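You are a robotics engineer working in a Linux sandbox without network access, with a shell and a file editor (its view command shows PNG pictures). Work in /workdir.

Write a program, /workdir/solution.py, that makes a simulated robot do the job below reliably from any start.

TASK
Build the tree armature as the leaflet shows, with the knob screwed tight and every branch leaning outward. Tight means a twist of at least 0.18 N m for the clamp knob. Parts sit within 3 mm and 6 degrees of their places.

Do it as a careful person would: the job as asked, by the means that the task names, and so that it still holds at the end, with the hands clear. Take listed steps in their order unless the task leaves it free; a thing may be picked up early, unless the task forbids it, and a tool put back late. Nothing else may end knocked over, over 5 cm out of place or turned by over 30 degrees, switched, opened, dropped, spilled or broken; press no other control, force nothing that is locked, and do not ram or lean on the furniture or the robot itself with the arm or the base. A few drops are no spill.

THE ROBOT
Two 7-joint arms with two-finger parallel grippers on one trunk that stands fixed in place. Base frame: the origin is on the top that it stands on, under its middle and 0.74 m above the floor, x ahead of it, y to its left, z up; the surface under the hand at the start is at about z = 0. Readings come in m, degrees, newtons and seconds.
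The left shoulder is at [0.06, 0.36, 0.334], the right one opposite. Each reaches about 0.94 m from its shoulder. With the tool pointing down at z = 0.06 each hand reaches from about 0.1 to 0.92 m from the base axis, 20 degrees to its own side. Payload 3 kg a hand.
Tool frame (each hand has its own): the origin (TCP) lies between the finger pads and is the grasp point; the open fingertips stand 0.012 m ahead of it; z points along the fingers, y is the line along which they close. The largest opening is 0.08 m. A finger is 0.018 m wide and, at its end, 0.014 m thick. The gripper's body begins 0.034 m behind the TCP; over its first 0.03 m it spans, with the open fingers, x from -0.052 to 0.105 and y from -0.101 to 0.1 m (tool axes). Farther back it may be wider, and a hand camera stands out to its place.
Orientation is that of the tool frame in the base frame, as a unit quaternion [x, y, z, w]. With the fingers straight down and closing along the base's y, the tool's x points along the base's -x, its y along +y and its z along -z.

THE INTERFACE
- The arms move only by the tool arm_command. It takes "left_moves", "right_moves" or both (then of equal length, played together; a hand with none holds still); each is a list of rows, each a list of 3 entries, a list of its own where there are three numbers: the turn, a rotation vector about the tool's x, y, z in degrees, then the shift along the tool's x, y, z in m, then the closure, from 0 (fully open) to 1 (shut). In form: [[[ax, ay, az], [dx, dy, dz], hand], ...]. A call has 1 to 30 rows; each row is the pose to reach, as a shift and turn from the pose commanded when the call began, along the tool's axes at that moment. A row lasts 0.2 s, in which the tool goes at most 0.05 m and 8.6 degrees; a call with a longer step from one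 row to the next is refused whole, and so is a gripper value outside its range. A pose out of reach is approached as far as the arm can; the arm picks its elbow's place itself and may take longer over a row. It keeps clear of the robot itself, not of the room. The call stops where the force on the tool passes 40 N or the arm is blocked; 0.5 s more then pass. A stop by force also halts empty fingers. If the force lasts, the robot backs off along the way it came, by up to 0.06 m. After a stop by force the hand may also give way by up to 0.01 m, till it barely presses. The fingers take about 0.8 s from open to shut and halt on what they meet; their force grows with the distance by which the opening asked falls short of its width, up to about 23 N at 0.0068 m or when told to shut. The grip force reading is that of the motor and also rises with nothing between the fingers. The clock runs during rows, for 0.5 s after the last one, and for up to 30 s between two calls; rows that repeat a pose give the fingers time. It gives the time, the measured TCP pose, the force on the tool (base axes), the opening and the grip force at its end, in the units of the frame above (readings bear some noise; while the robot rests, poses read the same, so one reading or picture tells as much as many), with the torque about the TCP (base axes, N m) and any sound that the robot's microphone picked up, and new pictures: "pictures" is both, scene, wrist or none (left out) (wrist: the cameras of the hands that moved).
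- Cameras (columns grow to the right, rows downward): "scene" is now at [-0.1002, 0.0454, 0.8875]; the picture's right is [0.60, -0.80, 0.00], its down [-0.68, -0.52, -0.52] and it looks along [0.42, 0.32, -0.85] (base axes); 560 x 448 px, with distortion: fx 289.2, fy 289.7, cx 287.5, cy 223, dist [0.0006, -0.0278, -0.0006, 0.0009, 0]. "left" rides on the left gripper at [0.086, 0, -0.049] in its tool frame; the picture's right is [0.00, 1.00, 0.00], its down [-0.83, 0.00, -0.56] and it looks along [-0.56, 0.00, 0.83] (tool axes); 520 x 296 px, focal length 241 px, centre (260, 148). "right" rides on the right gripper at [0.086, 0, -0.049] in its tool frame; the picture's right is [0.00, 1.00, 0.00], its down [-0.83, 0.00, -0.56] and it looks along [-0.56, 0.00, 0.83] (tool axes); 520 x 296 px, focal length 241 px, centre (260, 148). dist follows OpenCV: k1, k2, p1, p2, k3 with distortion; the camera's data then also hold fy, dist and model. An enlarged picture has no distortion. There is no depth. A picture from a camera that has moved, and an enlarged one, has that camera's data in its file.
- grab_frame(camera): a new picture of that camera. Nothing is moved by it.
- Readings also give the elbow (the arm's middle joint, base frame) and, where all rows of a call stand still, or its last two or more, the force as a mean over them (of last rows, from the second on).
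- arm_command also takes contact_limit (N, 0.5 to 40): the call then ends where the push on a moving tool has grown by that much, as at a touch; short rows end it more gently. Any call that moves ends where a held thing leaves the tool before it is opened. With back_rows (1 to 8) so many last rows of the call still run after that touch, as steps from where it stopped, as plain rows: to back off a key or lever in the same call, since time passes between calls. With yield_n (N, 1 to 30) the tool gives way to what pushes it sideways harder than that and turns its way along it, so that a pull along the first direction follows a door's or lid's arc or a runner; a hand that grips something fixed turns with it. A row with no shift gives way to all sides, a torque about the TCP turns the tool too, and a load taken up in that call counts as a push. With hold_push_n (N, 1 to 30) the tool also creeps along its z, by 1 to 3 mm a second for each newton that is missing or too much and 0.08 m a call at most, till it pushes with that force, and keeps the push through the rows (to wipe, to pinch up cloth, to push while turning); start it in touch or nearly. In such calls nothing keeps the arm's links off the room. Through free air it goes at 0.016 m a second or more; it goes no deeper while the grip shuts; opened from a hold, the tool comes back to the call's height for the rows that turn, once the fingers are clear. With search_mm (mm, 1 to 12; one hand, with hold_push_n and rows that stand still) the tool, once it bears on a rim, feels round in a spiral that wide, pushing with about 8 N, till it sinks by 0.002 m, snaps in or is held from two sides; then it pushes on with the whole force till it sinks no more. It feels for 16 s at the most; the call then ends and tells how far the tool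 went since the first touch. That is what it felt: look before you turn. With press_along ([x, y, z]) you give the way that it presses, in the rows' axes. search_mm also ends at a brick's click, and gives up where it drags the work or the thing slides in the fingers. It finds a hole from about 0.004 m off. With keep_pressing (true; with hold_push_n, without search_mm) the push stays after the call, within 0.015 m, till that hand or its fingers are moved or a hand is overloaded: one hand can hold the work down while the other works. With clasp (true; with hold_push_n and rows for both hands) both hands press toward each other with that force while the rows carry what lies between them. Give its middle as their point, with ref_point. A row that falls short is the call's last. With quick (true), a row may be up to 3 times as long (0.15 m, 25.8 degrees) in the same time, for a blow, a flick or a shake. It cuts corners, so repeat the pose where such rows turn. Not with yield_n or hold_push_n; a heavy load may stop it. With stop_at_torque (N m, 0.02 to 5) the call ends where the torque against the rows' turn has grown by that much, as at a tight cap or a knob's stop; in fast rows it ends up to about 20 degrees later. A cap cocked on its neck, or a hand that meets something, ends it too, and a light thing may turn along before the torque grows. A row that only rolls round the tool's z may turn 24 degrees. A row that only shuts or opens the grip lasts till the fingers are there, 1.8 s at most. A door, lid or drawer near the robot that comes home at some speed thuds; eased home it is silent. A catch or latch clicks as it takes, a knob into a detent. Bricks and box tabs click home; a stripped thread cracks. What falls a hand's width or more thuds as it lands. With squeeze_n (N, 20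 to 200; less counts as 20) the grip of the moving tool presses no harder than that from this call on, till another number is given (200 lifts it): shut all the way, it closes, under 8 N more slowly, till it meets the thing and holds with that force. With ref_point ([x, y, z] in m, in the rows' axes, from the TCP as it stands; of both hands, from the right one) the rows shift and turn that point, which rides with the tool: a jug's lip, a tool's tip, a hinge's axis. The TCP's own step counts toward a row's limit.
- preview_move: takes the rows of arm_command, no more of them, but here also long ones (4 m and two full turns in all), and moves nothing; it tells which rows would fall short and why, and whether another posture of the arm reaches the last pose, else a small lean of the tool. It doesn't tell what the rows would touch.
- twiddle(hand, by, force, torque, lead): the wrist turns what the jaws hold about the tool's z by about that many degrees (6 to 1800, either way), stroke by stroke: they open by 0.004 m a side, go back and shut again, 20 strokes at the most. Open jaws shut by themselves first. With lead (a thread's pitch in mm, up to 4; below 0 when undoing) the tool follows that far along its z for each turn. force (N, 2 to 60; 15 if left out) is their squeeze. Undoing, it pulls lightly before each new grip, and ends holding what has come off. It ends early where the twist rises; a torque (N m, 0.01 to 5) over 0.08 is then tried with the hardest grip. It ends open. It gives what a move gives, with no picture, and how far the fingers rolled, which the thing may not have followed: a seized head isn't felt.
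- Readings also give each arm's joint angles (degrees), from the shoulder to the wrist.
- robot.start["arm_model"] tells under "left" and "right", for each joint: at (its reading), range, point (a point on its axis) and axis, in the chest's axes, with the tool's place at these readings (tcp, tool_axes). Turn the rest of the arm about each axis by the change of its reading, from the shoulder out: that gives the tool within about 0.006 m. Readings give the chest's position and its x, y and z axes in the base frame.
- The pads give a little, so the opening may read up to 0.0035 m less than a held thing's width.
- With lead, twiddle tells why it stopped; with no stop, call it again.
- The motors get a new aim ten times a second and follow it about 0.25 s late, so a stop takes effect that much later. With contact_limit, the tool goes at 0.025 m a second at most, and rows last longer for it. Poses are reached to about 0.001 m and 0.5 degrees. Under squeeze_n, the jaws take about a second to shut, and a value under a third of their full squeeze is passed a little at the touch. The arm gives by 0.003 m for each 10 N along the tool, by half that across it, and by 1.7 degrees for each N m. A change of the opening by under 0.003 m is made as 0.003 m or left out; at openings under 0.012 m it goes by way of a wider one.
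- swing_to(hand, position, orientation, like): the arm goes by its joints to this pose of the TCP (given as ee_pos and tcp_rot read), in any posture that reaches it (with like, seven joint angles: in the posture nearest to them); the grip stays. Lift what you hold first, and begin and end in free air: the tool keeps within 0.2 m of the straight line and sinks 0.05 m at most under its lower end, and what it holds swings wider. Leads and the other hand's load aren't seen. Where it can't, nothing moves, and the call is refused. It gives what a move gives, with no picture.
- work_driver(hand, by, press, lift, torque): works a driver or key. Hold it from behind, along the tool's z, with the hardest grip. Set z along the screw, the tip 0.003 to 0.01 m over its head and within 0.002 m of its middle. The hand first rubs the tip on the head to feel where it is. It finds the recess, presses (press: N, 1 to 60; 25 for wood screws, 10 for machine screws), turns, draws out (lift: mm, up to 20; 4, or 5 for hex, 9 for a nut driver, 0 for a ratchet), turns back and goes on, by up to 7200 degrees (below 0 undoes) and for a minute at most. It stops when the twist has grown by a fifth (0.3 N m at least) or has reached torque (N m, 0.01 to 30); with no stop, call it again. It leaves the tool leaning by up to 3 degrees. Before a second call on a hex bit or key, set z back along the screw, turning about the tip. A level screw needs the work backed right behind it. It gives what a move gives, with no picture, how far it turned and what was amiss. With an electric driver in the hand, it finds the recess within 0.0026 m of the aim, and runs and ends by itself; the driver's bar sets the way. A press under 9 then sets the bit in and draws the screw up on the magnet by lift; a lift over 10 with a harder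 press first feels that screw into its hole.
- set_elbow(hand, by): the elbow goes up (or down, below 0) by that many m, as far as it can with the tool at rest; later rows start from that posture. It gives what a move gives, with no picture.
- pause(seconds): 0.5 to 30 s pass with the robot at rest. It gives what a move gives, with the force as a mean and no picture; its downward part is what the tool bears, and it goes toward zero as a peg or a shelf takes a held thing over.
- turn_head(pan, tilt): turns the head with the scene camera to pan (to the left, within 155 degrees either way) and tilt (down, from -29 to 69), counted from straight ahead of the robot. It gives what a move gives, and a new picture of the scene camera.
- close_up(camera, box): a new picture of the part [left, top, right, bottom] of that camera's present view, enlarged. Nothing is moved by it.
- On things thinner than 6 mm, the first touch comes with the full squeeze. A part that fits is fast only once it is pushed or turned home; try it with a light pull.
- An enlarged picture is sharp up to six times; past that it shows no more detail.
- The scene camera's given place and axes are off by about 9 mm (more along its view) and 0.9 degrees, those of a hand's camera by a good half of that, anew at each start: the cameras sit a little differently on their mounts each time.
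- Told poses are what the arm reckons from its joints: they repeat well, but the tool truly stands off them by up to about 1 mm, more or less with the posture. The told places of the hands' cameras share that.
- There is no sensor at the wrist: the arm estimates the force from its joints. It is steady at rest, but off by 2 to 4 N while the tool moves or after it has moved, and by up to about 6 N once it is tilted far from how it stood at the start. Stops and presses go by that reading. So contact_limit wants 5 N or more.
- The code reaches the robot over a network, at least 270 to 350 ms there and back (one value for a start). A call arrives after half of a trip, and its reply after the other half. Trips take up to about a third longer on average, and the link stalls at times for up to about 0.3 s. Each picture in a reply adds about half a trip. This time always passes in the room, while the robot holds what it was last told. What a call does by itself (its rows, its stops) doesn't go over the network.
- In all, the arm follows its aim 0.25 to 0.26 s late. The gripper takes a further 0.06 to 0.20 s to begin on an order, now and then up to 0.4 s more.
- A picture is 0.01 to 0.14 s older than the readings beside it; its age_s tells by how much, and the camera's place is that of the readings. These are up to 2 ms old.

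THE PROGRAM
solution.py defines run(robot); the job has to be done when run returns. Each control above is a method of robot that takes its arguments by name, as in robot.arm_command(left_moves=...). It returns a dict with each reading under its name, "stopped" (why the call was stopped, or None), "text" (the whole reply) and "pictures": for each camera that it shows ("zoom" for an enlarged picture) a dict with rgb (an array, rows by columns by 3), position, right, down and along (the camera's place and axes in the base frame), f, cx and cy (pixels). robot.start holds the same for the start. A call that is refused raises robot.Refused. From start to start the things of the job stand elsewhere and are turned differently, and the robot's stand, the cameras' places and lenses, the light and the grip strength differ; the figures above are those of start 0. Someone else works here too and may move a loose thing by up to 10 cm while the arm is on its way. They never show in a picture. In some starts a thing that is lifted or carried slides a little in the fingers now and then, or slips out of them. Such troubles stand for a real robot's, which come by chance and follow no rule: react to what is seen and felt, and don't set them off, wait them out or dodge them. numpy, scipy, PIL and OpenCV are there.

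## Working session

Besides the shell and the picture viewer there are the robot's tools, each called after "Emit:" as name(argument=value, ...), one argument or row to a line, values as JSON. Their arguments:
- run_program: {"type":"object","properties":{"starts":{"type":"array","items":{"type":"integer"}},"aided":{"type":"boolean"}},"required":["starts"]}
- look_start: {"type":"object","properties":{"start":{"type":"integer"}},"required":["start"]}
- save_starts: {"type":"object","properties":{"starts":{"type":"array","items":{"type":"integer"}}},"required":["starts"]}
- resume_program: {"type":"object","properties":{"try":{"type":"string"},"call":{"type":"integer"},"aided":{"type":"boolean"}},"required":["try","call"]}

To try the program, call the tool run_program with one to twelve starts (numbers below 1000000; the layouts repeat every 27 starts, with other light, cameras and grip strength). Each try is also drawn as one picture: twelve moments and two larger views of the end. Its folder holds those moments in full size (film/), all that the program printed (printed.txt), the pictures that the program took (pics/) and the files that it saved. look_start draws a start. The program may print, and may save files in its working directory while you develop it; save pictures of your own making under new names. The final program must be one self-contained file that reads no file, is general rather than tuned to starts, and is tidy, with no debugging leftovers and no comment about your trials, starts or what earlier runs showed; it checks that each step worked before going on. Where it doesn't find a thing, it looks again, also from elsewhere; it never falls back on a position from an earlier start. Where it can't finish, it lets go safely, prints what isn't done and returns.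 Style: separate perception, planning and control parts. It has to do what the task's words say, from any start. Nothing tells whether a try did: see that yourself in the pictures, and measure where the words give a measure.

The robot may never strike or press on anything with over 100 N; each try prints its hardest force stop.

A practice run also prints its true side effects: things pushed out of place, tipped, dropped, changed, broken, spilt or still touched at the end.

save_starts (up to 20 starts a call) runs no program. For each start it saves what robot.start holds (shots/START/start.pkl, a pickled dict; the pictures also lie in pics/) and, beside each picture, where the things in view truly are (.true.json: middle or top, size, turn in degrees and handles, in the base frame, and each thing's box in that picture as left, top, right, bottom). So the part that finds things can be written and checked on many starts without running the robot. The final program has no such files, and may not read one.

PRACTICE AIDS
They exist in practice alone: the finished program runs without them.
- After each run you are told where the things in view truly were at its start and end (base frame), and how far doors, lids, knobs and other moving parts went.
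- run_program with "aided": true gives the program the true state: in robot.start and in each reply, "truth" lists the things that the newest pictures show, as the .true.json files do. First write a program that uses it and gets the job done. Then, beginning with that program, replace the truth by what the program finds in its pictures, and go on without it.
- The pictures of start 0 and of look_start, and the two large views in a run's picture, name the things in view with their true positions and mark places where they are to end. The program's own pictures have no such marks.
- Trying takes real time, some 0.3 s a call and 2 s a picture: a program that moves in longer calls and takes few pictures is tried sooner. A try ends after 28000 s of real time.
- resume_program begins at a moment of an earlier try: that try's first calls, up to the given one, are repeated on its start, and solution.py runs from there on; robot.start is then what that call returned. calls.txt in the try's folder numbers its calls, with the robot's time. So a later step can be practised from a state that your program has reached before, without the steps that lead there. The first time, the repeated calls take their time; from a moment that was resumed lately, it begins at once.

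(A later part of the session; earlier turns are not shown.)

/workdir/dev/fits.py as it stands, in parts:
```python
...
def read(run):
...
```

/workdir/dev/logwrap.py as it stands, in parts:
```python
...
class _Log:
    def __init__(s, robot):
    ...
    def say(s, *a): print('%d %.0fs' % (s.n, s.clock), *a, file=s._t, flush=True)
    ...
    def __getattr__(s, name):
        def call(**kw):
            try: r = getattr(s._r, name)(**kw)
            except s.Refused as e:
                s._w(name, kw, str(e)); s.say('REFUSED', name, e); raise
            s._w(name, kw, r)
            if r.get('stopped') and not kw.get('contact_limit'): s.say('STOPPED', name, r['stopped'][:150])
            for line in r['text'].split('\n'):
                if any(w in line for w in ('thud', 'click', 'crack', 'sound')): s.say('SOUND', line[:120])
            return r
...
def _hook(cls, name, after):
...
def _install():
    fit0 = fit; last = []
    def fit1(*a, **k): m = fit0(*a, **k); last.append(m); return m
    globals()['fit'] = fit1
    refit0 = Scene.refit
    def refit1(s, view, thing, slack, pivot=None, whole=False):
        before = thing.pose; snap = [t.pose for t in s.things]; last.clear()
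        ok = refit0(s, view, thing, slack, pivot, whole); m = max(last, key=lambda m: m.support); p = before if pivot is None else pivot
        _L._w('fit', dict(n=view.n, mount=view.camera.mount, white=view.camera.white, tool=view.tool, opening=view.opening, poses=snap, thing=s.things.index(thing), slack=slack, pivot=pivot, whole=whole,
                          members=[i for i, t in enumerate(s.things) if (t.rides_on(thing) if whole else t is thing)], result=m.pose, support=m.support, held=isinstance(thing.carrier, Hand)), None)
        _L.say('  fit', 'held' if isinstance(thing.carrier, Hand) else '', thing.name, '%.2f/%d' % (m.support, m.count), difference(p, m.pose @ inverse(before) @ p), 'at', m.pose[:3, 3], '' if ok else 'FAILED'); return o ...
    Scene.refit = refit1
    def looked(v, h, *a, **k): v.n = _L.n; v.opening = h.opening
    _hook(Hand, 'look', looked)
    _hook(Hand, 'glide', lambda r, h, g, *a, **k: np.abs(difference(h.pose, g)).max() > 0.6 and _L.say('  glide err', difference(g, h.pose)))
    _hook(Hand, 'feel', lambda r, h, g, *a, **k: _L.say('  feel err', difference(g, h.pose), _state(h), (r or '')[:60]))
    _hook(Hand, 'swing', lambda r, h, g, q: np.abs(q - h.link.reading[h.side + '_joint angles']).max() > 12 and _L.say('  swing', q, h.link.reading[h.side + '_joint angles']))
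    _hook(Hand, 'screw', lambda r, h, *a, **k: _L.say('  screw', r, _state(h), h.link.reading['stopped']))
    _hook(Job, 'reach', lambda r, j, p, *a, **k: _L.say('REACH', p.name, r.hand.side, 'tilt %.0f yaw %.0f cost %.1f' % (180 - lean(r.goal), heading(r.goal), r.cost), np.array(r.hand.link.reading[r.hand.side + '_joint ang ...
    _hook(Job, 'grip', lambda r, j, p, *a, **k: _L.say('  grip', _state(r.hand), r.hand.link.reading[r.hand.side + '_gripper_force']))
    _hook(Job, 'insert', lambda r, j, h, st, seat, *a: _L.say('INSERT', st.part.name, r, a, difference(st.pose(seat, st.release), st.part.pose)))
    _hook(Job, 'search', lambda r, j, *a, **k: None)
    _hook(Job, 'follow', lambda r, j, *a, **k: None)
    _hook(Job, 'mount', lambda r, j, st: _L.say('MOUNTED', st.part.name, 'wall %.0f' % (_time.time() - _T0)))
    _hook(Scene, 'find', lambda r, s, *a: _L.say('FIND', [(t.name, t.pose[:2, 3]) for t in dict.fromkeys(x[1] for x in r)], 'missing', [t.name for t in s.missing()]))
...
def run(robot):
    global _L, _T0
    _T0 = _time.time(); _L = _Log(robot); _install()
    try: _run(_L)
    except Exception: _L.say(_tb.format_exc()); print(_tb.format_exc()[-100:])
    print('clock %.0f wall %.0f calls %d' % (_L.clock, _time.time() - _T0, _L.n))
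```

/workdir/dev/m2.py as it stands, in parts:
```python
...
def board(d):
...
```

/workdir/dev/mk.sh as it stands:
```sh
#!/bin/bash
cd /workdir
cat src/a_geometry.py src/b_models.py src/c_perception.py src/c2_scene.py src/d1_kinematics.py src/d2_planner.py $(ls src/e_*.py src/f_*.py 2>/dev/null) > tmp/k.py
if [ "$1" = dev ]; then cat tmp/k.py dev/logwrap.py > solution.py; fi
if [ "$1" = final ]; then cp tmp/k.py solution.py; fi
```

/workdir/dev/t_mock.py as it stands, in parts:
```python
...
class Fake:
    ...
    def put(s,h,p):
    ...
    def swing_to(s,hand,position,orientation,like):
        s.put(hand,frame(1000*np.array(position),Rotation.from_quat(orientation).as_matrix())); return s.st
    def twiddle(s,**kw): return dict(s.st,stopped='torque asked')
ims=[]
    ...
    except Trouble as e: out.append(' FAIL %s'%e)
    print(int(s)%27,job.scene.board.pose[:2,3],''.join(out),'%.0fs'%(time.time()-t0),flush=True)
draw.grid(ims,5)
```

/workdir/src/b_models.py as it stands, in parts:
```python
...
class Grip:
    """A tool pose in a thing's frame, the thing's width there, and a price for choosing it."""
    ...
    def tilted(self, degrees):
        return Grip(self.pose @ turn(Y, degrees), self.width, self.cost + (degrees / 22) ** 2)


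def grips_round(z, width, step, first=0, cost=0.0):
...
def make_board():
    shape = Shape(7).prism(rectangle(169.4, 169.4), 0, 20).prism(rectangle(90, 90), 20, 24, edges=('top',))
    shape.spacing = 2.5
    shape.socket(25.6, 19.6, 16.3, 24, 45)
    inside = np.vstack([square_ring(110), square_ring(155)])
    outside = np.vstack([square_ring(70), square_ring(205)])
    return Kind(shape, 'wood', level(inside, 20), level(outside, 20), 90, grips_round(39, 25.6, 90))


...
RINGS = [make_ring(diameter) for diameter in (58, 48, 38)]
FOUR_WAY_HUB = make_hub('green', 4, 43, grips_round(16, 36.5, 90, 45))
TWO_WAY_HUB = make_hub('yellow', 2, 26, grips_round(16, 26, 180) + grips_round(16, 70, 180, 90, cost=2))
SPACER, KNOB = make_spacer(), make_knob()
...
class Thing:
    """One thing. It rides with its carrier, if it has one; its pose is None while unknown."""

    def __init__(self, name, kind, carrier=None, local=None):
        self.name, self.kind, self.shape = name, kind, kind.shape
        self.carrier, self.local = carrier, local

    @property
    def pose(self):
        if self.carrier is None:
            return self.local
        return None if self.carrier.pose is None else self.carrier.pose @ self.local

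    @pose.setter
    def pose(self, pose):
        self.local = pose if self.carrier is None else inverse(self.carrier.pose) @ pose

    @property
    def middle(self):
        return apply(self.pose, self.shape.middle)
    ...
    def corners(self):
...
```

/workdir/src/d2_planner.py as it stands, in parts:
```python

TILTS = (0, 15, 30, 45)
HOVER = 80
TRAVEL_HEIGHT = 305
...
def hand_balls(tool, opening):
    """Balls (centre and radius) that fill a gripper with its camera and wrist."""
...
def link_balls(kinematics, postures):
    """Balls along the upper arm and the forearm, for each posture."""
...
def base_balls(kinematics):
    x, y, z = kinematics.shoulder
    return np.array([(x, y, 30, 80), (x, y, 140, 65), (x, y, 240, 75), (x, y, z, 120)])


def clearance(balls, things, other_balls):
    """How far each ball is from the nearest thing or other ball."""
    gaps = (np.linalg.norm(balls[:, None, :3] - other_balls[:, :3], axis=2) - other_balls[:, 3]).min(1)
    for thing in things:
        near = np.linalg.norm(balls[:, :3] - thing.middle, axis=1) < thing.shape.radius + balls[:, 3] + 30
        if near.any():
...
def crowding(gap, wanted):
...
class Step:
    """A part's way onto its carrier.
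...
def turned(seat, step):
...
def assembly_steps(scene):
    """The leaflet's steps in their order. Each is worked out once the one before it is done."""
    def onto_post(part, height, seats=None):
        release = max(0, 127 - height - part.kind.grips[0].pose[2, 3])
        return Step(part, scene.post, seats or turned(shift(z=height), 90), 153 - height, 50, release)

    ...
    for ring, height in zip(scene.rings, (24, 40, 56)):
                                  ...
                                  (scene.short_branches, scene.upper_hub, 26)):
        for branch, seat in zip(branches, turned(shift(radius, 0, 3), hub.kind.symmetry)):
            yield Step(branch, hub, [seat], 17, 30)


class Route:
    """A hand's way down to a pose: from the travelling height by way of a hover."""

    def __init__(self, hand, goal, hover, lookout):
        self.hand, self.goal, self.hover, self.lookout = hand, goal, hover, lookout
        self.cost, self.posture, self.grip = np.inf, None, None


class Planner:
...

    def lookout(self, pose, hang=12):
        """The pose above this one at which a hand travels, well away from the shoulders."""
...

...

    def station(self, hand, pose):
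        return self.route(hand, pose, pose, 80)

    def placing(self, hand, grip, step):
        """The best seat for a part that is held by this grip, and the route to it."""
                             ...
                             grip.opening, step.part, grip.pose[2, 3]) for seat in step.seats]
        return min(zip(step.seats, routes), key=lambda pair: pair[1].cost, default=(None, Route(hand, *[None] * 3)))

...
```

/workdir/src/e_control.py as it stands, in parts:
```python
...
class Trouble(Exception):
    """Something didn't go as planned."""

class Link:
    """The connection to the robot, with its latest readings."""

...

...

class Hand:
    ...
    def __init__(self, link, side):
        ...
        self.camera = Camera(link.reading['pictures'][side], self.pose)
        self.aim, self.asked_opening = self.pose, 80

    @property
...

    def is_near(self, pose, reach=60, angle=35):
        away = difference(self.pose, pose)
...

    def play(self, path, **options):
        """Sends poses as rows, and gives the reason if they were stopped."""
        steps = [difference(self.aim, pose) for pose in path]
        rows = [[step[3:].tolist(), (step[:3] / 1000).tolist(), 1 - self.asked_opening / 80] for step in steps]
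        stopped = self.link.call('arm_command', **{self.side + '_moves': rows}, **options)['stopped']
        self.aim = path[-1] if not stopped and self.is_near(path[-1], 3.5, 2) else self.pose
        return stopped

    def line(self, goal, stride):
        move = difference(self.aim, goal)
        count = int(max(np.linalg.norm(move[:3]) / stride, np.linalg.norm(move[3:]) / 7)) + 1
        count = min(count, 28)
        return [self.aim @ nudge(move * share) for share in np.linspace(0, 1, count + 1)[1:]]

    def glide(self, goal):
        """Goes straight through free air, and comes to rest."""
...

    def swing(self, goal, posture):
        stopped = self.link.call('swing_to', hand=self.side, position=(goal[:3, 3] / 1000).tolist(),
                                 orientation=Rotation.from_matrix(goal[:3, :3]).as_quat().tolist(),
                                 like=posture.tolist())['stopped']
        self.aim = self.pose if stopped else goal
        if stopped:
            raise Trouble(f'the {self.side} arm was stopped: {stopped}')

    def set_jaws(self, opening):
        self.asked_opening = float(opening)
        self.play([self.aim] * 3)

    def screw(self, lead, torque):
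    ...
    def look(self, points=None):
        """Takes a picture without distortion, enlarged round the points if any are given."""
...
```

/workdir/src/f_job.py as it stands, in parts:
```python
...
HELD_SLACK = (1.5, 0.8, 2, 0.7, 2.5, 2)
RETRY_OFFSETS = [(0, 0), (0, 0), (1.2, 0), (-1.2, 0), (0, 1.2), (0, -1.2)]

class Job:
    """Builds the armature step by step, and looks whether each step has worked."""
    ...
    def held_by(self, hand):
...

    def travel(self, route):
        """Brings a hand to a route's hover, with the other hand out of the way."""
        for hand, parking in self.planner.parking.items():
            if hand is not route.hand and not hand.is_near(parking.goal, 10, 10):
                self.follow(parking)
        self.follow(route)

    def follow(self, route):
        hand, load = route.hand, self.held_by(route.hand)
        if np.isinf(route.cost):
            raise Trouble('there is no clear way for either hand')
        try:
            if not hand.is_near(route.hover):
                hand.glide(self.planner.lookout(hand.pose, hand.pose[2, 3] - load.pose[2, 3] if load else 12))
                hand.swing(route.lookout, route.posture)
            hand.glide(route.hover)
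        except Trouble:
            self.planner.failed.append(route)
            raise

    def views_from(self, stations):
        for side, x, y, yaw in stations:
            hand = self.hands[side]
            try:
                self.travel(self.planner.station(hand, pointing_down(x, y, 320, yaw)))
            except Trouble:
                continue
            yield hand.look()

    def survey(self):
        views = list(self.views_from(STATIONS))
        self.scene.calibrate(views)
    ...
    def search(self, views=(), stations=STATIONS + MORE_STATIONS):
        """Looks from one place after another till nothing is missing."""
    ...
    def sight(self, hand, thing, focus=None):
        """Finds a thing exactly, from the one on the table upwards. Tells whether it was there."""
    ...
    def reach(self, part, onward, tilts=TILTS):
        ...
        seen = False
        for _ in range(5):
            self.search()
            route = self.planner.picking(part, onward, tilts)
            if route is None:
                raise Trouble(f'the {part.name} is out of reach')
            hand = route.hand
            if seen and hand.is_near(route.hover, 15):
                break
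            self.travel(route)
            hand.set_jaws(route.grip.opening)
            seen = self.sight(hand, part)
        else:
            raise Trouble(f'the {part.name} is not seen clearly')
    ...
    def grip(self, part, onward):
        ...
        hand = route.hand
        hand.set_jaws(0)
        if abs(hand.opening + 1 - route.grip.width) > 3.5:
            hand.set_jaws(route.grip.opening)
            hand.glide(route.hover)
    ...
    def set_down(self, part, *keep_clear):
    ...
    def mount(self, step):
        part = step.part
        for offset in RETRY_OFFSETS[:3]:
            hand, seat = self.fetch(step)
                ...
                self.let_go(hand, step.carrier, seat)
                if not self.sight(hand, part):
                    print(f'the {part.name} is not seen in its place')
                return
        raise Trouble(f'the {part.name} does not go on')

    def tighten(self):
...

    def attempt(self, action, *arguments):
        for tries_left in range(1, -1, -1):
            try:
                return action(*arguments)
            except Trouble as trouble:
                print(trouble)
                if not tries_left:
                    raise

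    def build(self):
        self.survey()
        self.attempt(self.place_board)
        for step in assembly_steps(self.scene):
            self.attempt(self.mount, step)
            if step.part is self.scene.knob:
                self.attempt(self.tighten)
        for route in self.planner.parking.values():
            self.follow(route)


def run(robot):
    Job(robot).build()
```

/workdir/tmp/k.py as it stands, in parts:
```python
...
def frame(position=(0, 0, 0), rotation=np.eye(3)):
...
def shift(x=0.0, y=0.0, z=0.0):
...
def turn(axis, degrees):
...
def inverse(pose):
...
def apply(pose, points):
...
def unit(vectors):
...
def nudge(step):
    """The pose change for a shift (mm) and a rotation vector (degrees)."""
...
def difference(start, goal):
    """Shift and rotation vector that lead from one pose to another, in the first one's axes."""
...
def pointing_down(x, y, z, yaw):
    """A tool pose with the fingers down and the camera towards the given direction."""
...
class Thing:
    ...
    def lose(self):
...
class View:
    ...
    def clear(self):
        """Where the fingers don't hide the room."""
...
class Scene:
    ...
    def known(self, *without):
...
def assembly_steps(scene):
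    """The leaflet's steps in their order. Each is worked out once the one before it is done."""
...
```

```bash
cd /workdir; python - <<'E'
import re
def sub(f,a,b,n=1):
    s=open(f).read(); assert s.count(a)>=1,(f,a); open(f,'w').write(s.replace(a,b) if n==0 else s.replace(a,b,n))
f='src/b_models.py'
sub(f,'''        return Grip(self.pose @ turn(Y, degrees), self.width, self.cost + (degrees / 22) ** 2)''',
'''        """The grip leaning about its closing line, with the fingertips no lower than before."""
        lift = 12 * np.cos(np.radians(degrees)) + 9 * abs(np.sin(np.radians(degrees))) - 12
        return Grip(self.pose @ shift(z=-lift) @ turn(Y, degrees), self.width, self.cost + (degrees / 22) ** 2)''')
sub(f,'grips_round(39, 25.6, 90)','grips_round(44, 25.6, 90)')
sub(f,'grips_round(16, 36.5, 90, 45)','grips_round(18, 36.5, 90, 45)')
sub(f,'grips_round(16, 26, 180) + grips_round(16, 70, 180, 90, cost=2)','grips_round(18, 26, 180) + grips_round(18, 70, 180, 90, cost=2)')
f='src/d2_planner.py'
sub(f,'TILTS = (0, 15, 30, 45)','TILTS = (0, 15, 30, 45, 60)')
sub(f,'''    return np.array([(x, y, 30, 80), (x, y, 140, 65), (x, y, 240, 75), (x, y, z, 120)])


def clearance(balls, things, other_balls):
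    """How far each ball is from the nearest thing or other ball."""
    gaps = (np.linalg.norm(balls[:, None, :3] - other_balls[:, :3], axis=2) - other_balls[:, 3]).min(1)
    for thing in things:
''','''    return np.array([(x, y, 50, 95), (x, y, 130, 78), (x, y, 220, 85), (x, y, z, 130)])


def ball_gaps(balls, others):
    """How far each ball is from the nearest of the other balls."""
    return (np.linalg.norm(balls[:, None, :3] - others[:, :3], axis=2) - others[:, 3]).min(1) - balls[:, 3]


def thing_gaps(balls, things):
    """How far each ball is from the nearest of the things."""
    gaps = np.full(len(balls), np.inf)
    for thing in things:
''')
s=open(f).read(); a=s.index('    def lookout(self'); b=s.index('    def station(self')
s=s[:a]+'''    def lookout(self, hand, pose, posture, hang):
        """The pose from which a hand travels: high up, away from the shoulders, with the wrist eased."""
        position = np.r_[pose[:2, 3], max(pose[2, 3], TRAVEL_HEIGHT + hang)]
        for other in self.hands:
            outward = (position - other.kinematics.shoulder) * (1, 1, 0)
            position += unit(outward) * max(0, 320 - np.linalg.norm(outward))
        easing = np.clip(posture[6], hand.kinematics.low[6] + 60, hand.kinematics.high[6] - 60) - posture[6]
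        return frame(position) @ turn(Z, easing) @ frame(rotation=pose[:3, :3])

    def stance(self, hand, pose, opening, things, before=None):
        """The cost of a tool pose, and the best posture for it that is akin to the one before."""
        arm, robot = hand.kinematics, self.surroundings[hand]
        balls, postures = hand_balls(pose, opening), arm.postures(pose)
        if not len(postures) or (balls[:, 2] - balls[:, 3]).min() < 1:
            return np.inf, None
        cost = 2.5 * crowding(ball_gaps(balls, np.vstack([robot, base_balls(arm)])).min(), 30)
        cost += crowding(thing_gaps(balls, things).min(), 10)
        strain = arm.strain(postures)
        unlike = 0 if before is None else (((postures - before) / 150) ** 2).sum(1)
        order = (strain + unlike).argsort()[:30]
        links = link_balls(arm, postures[order]).reshape(-1, 4)
        gaps = np.minimum(ball_gaps(links, robot), thing_gaps(links, things)).reshape(len(order), -1).min(1)
        strain = (strain + unlike)[order] + crowding(gaps, 40)
        return cost + strain.min() / 2, postures[order[strain.argmin()]]

    def route(self, hand, goal, hover, opening, part=None, hang=12):
        """Rates the way to a tool pose and picks the posture to begin it with."""
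        route, things = Route(hand, goal, hover), self.scene.known(part)
        total = sum(10 for failed in self.failed if failed.hand is hand
                    and np.abs(difference(failed.goal, goal)).max() < 10)

        def way():
            yield from (goal, hover)
            route.lookout = self.lookout(hand, hover, route.posture, hang)
            yield from (hover @ nudge(difference(hover, route.lookout) / 2), route.lookout)

        for pose in way():
            cost, route.posture = self.stance(hand, pose, opening, things, route.posture)
            total += cost
            if np.isinf(total):
                break
        route.cost = float(total)
        return route

'''+s[b:]
s=s.replace('''    def __init__(self, hand, goal, hover, lookout):
        self.hand, self.goal, self.hover, self.lookout = hand, goal, hover, lookout
        self.cost, self.posture, self.grip = np.inf, None, None''','''    def __init__(self, hand, goal=None, hover=None):
        self.hand, self.goal, self.hover = hand, goal, hover
        self.cost, self.lookout, self.posture, self.grip = np.inf, None, None, None''').replace('Route(hand, *[None] * 3)','Route(hand)')
s=s.replace('''        for branch, seat in zip(branches, turned(shift(radius, 0, 3), hub.kind.symmetry)):
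            yield Step(branch, hub, [seat], 17, 30)''','''        for branch, angle in zip(branches, (0, 180, 90, 270)):
            yield Step(branch, hub, [turn(Z, angle) @ shift(radius, 0, 3)], 17, 30)''')
open(f,'w').write(s)
f='src/e_control.py'
sub(f,'''    def is_near(self''','''    @property
    def posture(self):
        return np.array(self.link.reading[self.side + '_joint angles'])

    def is_near(self''')
sub(f,'''    def play(self, path, **options):
        """Sends poses as rows, and gives the reason if they were stopped."""
        steps = [difference(self.aim, pose) for pose in path]
        rows = [[step[3:].tolist(), (step[:3] / 1000).tolist(), 1 - self.asked_opening / 80] for step in steps]
        stopped = self.link.call('arm_command', **{self.side + '_moves': rows}, **options)['stopped']
''','''    def moves(self, path):
        steps = [difference(self.aim, pose) for pose in path]
        rows = [[step[3:].tolist(), (step[:3] / 1000).tolist(), 1 - self.asked_opening / 80] for step in steps]
        return {self.side + '_moves': rows}

    def can_follow(self, path):
        return 'fall short' not in self.link.call('preview_move', **self.moves(path))['text']

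    def play(self, path, **options):
        """Sends poses as rows, and gives the reason if they were stopped."""
        stopped = self.link.call('arm_command', **self.moves(path), **options)['stopped']
''')
sub(f,'''    def swing(self, goal, posture):
''','''    def swing(self, goal, posture):
        """Goes by the joints. With the elbow up, the tool keeps its height on the way."""
        if abs(self.posture[2]) > 30:
            self.link.call('set_elbow', hand=self.side, by=0.3)
''')
f='src/f_job.py'
s=open(f).read(); a=s.index('    def travel(self'); b=s.index('    def survey(self')
s=s[:a]+'''    def travel(self, route):
        """Brings a hand to a route's hover, with the other hand out of the way. Tells whether it got there."""
        for hand, parking in self.planner.parking.items():
            if hand is not route.hand and not hand.is_near(parking.goal, 10, 10) and not self.follow(parking):
                raise Trouble(f'the {hand.side} hand does not get out of the way')
        return self.follow(route)

    def follow(self, route):
        hand, load = route.hand, self.held_by(route.hand)
        if np.isinf(route.cost):
            return False
        try:
            if not hand.is_near(route.hover):
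                hang = hand.pose[2, 3] - load.corners[:, 2].min() if load else 12
                hand.glide(self.planner.lookout(hand, hand.pose, hand.posture, hang))
                hand.swing(route.lookout, route.posture)
            if hand.can_follow([route.hover, route.goal]):
                hand.glide(route.hover)
                return True
        except Trouble as trouble:
            print(trouble)
        self.planner.failed.append(route)
        return False

    def views_from(self, stations):
        for side, x, y, yaw in stations:
            hand = self.hands[side]
            if self.travel(self.planner.station(hand, pointing_down(x, y, 320, yaw))):
                yield hand.look()

'''+s[b:]
s=s.replace('''        for _ in range(5):
            self.search()
            route = self.planner.picking''','''        for _ in range(10):
            self.search()
            route = self.planner.picking''')
s=s.replace('''            self.travel(route)
            hand.set_jaws(route.grip.opening)
            seen = self.sight(hand, part)
''','''            seen = self.travel(route)
            if seen:
                hand.set_jaws(route.grip.opening)
                seen = self.sight(hand, part)
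''')
s=s.replace('''        self.search()
        seat, route = self.planner.placing(part.carrier, Grip(inverse(part.local), part.carrier.opening), step)
        self.travel(route)
        return route.hand, seat
''','''        self.search()
        for _ in range(4):
            seat, route = self.planner.placing(part.carrier, Grip(inverse(part.local), part.carrier.opening), step)
            if self.travel(route):
                return route.hand, seat
        raise Trouble(f'there is no way for the {part.name} to its place')
''')
open(f,'w').write(s)
sub('dev/t_mock.py','    def twiddle','    def preview_move(s,**kw): return dict(text="")\n    def set_elbow(s,**kw): return s.st\n    def twiddle')
sub('dev/t_mock.py',"s.put(hand,frame(1000*np.array(position),Rotation.from_quat(orientation).as_matrix())); return s.st","s.put(hand,frame(1000*np.array(position),Rotation.from_quat(orientation).as_matrix())); s.st[hand+'_joint angles']=like; s.sw=max(getattr(s,'sw',0),abs(like[2])); return s.st")
sub('dev/t_mock.py',"'%.0fs'%(time.time()-t0)","'%.0fs swivel %.0f'%(time.time()-t0,F.sw)")
sub('dev/logwrap.py',"    _hook(Job, 'follow', lambda r, j, *a, **k: None)","    _hook(Job, 'follow', lambda r, j, ro: r or _L.say('NOWAY', ro.hand.side, ro.cost, ro.goal is not None and ro.goal[:3, 3]))")
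sub('dev/logwrap.py',"            for line in r['text']","            if name == 'set_elbow': s.say('  elbow', np.array(r[kw['hand'] + '_joint angles']))\n            if 'fall short' in r['text']: s.say('  preview', r['text'][:200])\n            for line in r['text']")
E
dev/mk.sh dev; python dev/t_mock.py 27 28 29 31 32 33 34 35 36 37 38 39 40 2>&1 | cut -c1-330
```

```text
0 [371.9 128.8]  fou:r0/0.0>0.0 boa:l30/0.0 pos:l0/0.2>0.0 lar:r0/0.2>0.1 med:l15/0.5>0.2 sma:l45/1.0>0.1 fou:r0/0.0>0.1 spa:l30/1.0>0.2 two:r0/0.3>0.0 kno:l0/0.3>0.0 kno:l0/0.0 lon:l3/2.0>0.5 lon:l3/2.6>0.2 lon:l12/1.3>0.1 lon:l12/2.0>0.8 sho:l12/1.8>0.1 sho:l3/2.0>1.2 19s swivel 37
1 [410.8 255. ]  boa:r0/0.0 pos:l0/0.0>0.0 lar:l15/0.1>0.2 med:r15/0.2>0.2 sma:r0/0.0>0.1 fou:r0/0.0>0.1 spa:l30/2.3>0.1 two:r0/0.0>0.0 kno:l60/0.6>0.0 kno:r0/0.0 lon:l3/1.4>0.0 lon:l3/1.2>0.1 lon:l3/2.0>1.6 lon:l12/1.1>0.0 sho:l12/0.9>0.1 sho:l3/0.3>0.1 17s swivel 26
2 [414.3 186.9]  fou:r0/0.0>0.0 boa:r0/0.0 pos:l0/0.0>0.0 lar:l15/0.9>0.3 med:r0/0.0>0.1 sma:r0/0.1>0.1 fou:r0/0.0>0.1 spa:l30/0.3>0.2 two:r0/0.0>0.0 kno:l45/0.5>0.0 kno:r0/0.0 lon:l3/1.5>0.0 lon:l3/1.5>0.1 lon:l3/2.4>0.0 lon:l12/1.9>0.5 sho:l12/1.6>0.1 sho:l12/0.3>0.4 20s swivel 15
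4 [373.4 125. ]  fou:l0/0.0>0.3 boa:r0/0.0 pos:l0/0.1>0.0 lar:l15/0.2>0.2 med:l0/0.0>0.1 sma:l45/1.0>0.1 fou:l0/0.3>0.1 spa:r15/0.1>0.2 two:r0/0.1>0.0 kno:l45/0.6>0.1 kno:l0/0.0 lon:l3/2.4>0.0 lon:l3/2.8>0.0 lon:l3/4.1>0.0 lon:l3/4.7>2.4 sho:l12/2.8>0.1 sho:l3/1.3>1.2 18s swivel 31
5 [403.9 253. ]  sma:r0/0.0>0.0 fou:l0/0.1>0.0 boa:r15/0.2 pos:l0/0.0>0.0 lar:r0/0.1>0.1 med:r0/0.0>0.1 sma:r0/0.0>0.1 fou:l0/0.0>0.1 spa:l30/0.9>0.2 two:r0/0.0>0.0 kno:l0/0.1>0.0 kno:l0/0.0 lon:l3/1.8>0.0 lon:l3/1.9>1.6 lon:l12/1.0>0.1 lon:l12/1.5>0.3 sho:l12/1.7>0.1 sho:l12/0.8>0.2 24s swivel 31
6 [395.2 157. ]  fou:r0/0.0>0.0 boa:r0/0.0 pos:l15/0.0>0.1 lar:l0/0.4>0.1 med:r0/0.0>0.1 sma:r0/0.1>0.1 fou:r0/0.0>0.1 spa:l30/0.2>0.2 two:r0/0.0>0.0 kno:l15/0.1>0.0 kno:l0/0.0 lon:l3/1.9>0.0 lon:l3/2.3>0.9 lon:l12/1.2>0.0 lon:l12/2.0>0.1 sho:l12/1.6>0.1 sho:l12/1.0>0.2 20s swivel 31
7 [402.5 193.4]  fou:l0/0.0>0.1 boa:r0/0.0 pos:l0/0.1>0.0 lar:l0/0.5>0.1 med:r0/0.0>0.1 sma:r0/0.0>0.1 fou:l0/0.1>0.1 spa:l30/0.8>0.2 two:r0/0.0>0.0 kno:l30/0.3>0.0 kno:l0/0.0 lon:l3/1.6>1.4 lon:l3/1.4>0.0 lon:l3/2.3>0.2 lon:l3/3.2>0.4 sho:l12/1.8>0.1 sho:l12/0.3>0.4 20s swivel 23
Traceback (most recent call last):
  File "/workdir/dev/t_mock.py", line 21, in <module>
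    t0=time.time(); st,sc=scene_of(s); st['pictures']=pickle.load(open('/workdir/shots/3/start.pkl','rb'))['pictures']
                          ~~~~~~~~^^^
  File "/workdir/dev/t_plan.py", line 20, in scene_of
    L=load(f'012_start{s}'); cams,V=views_of(L); sc.calibrate(V)
  File "/workdir/dev/logs.py", line 3, in load
    if not run.startswith('/'): run=sorted(glob.glob(f'/workdir/runs/{run}*'))[0] if not glob.glob(f'/workdir/runs/{run}') else f'/workdir/runs/{run}'
                                    ~~~~~~~~~~~~~~~~~~~~~~~~~~~~~~~~~~~~~~~~~~^^^
IndexError: list index out of range
```

```bash
cd /workdir; python - <<'E'
def sub(f,a,b,n=1):
    s=open(f).read(); assert s.count(a)>=1,(f,a); open(f,'w').write(s.replace(a,b) if n==0 else s.replace(a,b,n))
f='src/e_control.py'
sub(f,'''class Link:''','''class Slip(Trouble):
    """A part has left the fingers."""


class Link:''')
sub(f,'''        self.aim, self.asked_opening = self.pose, 80
''','''        self.aim, self.asked_opening, self.held_width = self.pose, 80, 0
''')
sub(f,'''else self.pose
        return stopped
''','''else self.pose
        self.check_hold()
        return stopped

    def check_hold(self):
        if self.opening < self.held_width - 4:
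            self.held_width = 0
            raise Slip(f'a part has slipped out of the {self.side} hand')
''')
sub(f,'''        self.aim = self.pose if stopped else goal
''','''        self.aim = self.pose if stopped else goal
        self.check_hold()
''')
sub(f,'''        self.asked_opening = float(opening)
        self.play([self.aim] * 3)
''','''        self.asked_opening, self.held_width = float(opening), 0
        self.play([self.aim] * 3)

    def grasp(self, width):
        """Shuts the jaws, and tells whether they have met something that wide."""
        self.set_jaws(0)
        if abs(self.opening + 1 - width) < 3.5:
            self.held_width = self.opening
        return self.held_width > 0
''')
f='src/f_job.py'
sub(f,'''        except Trouble as trouble:
            print(trouble)
        self.planner.failed''','''        except Slip:
            raise
        except Trouble as trouble:
            print(trouble)
        self.planner.failed''')
sub(f,'''        hand.set_jaws(0)
        if abs(hand.opening + 1 - route.grip.width) > 3.5:
''','''        if not hand.grasp(route.grip.width):
''')
sub(f,'RETRY_OFFSETS[:3]','RETRY_OFFSETS')
sub(f,'''                if not self.sight(hand, part):
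                    print(f'the {part.name} is not seen in its place')
                return
''','''                if not self.sight(hand, part):
                    part.lose()
                    raise Trouble(f'the {part.name} is not seen in its place')
                return
''')
s=open(f).read(); a=s.index('    def attempt(self')
s=s[:a]+'''    def attempt(self, action, *arguments):
        for tries_left in range(3, -1, -1):
            try:
                return action(*arguments)
            except Trouble as trouble:
                print(trouble)
                for hand in self.hands.values():
                    if self.held_by(hand) and not hand.held_width:
                        self.held_by(hand).lose()
                if not tries_left:
                    raise

    def inspect(self):
        hand = self.hands['right']
        for yaw in (90, 180):
            x, y = self.scene.board.pose[:2, 3] + 60 * apply(turn(Z, yaw), X)[:2]
            if self.travel(self.planner.station(hand, pointing_down(x, y, 320, yaw))):
                self.sight(hand, self.scene.post)

    def build(self):
        self.survey()
        self.attempt(self.place_board)
        for step in assembly_steps(self.scene):
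            self.attempt(self.mount, step)
            if step.part is self.scene.knob:
                self.attempt(self.tighten)
        self.inspect()

    def withdraw(self):
        """Puts down what is still held, and takes both hands clear."""
        for hand, parking in self.planner.parking.items():
            if self.held_by(hand):
                self.set_down(self.held_by(hand))
            self.follow(parking)


def run(robot):
    job = Job(robot)
    try:
        job.build()
    except Trouble as trouble:
        print(f'Not finished: {trouble}')
    job.withdraw()
'''
open(f,'w').write(s)
sub('dev/logwrap.py',"    _hook(Job, 'search',","    _hook(Hand, 'check_hold', lambda r, h: None)\n    _hook(Job, 'search',")
sub('dev/logwrap.py',"except Exception: _L.say(_tb.format_exc()); print(_tb.format_exc()[-100:])","except Exception: _L.say(_tb.format_exc()); print(_tb.format_exc()[-100:])")
E
dev/mk.sh dev; python dev/t_mock.py 27 2>&1 | cut -c1-330
```

```text
0 [371.9 128.8]  fou:r0/0.0>0.0 boa:l30/0.0 pos:l0/0.2>0.0 lar:r0/0.2>0.1 med:l15/0.5>0.2 sma:l45/1.0>0.1 fou:r0/0.0>0.1 spa:l30/1.0>0.2 two:r0/0.3>0.0 kno:l0/0.3>0.0 kno:l0/0.0 lon:l3/2.0>0.5 lon:l3/2.6>0.2 lon:l12/1.3>0.1 lon:l12/2.0>0.8 sho:l12/1.8>0.1 sho:l3/2.0>1.2 18s swivel 37
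```

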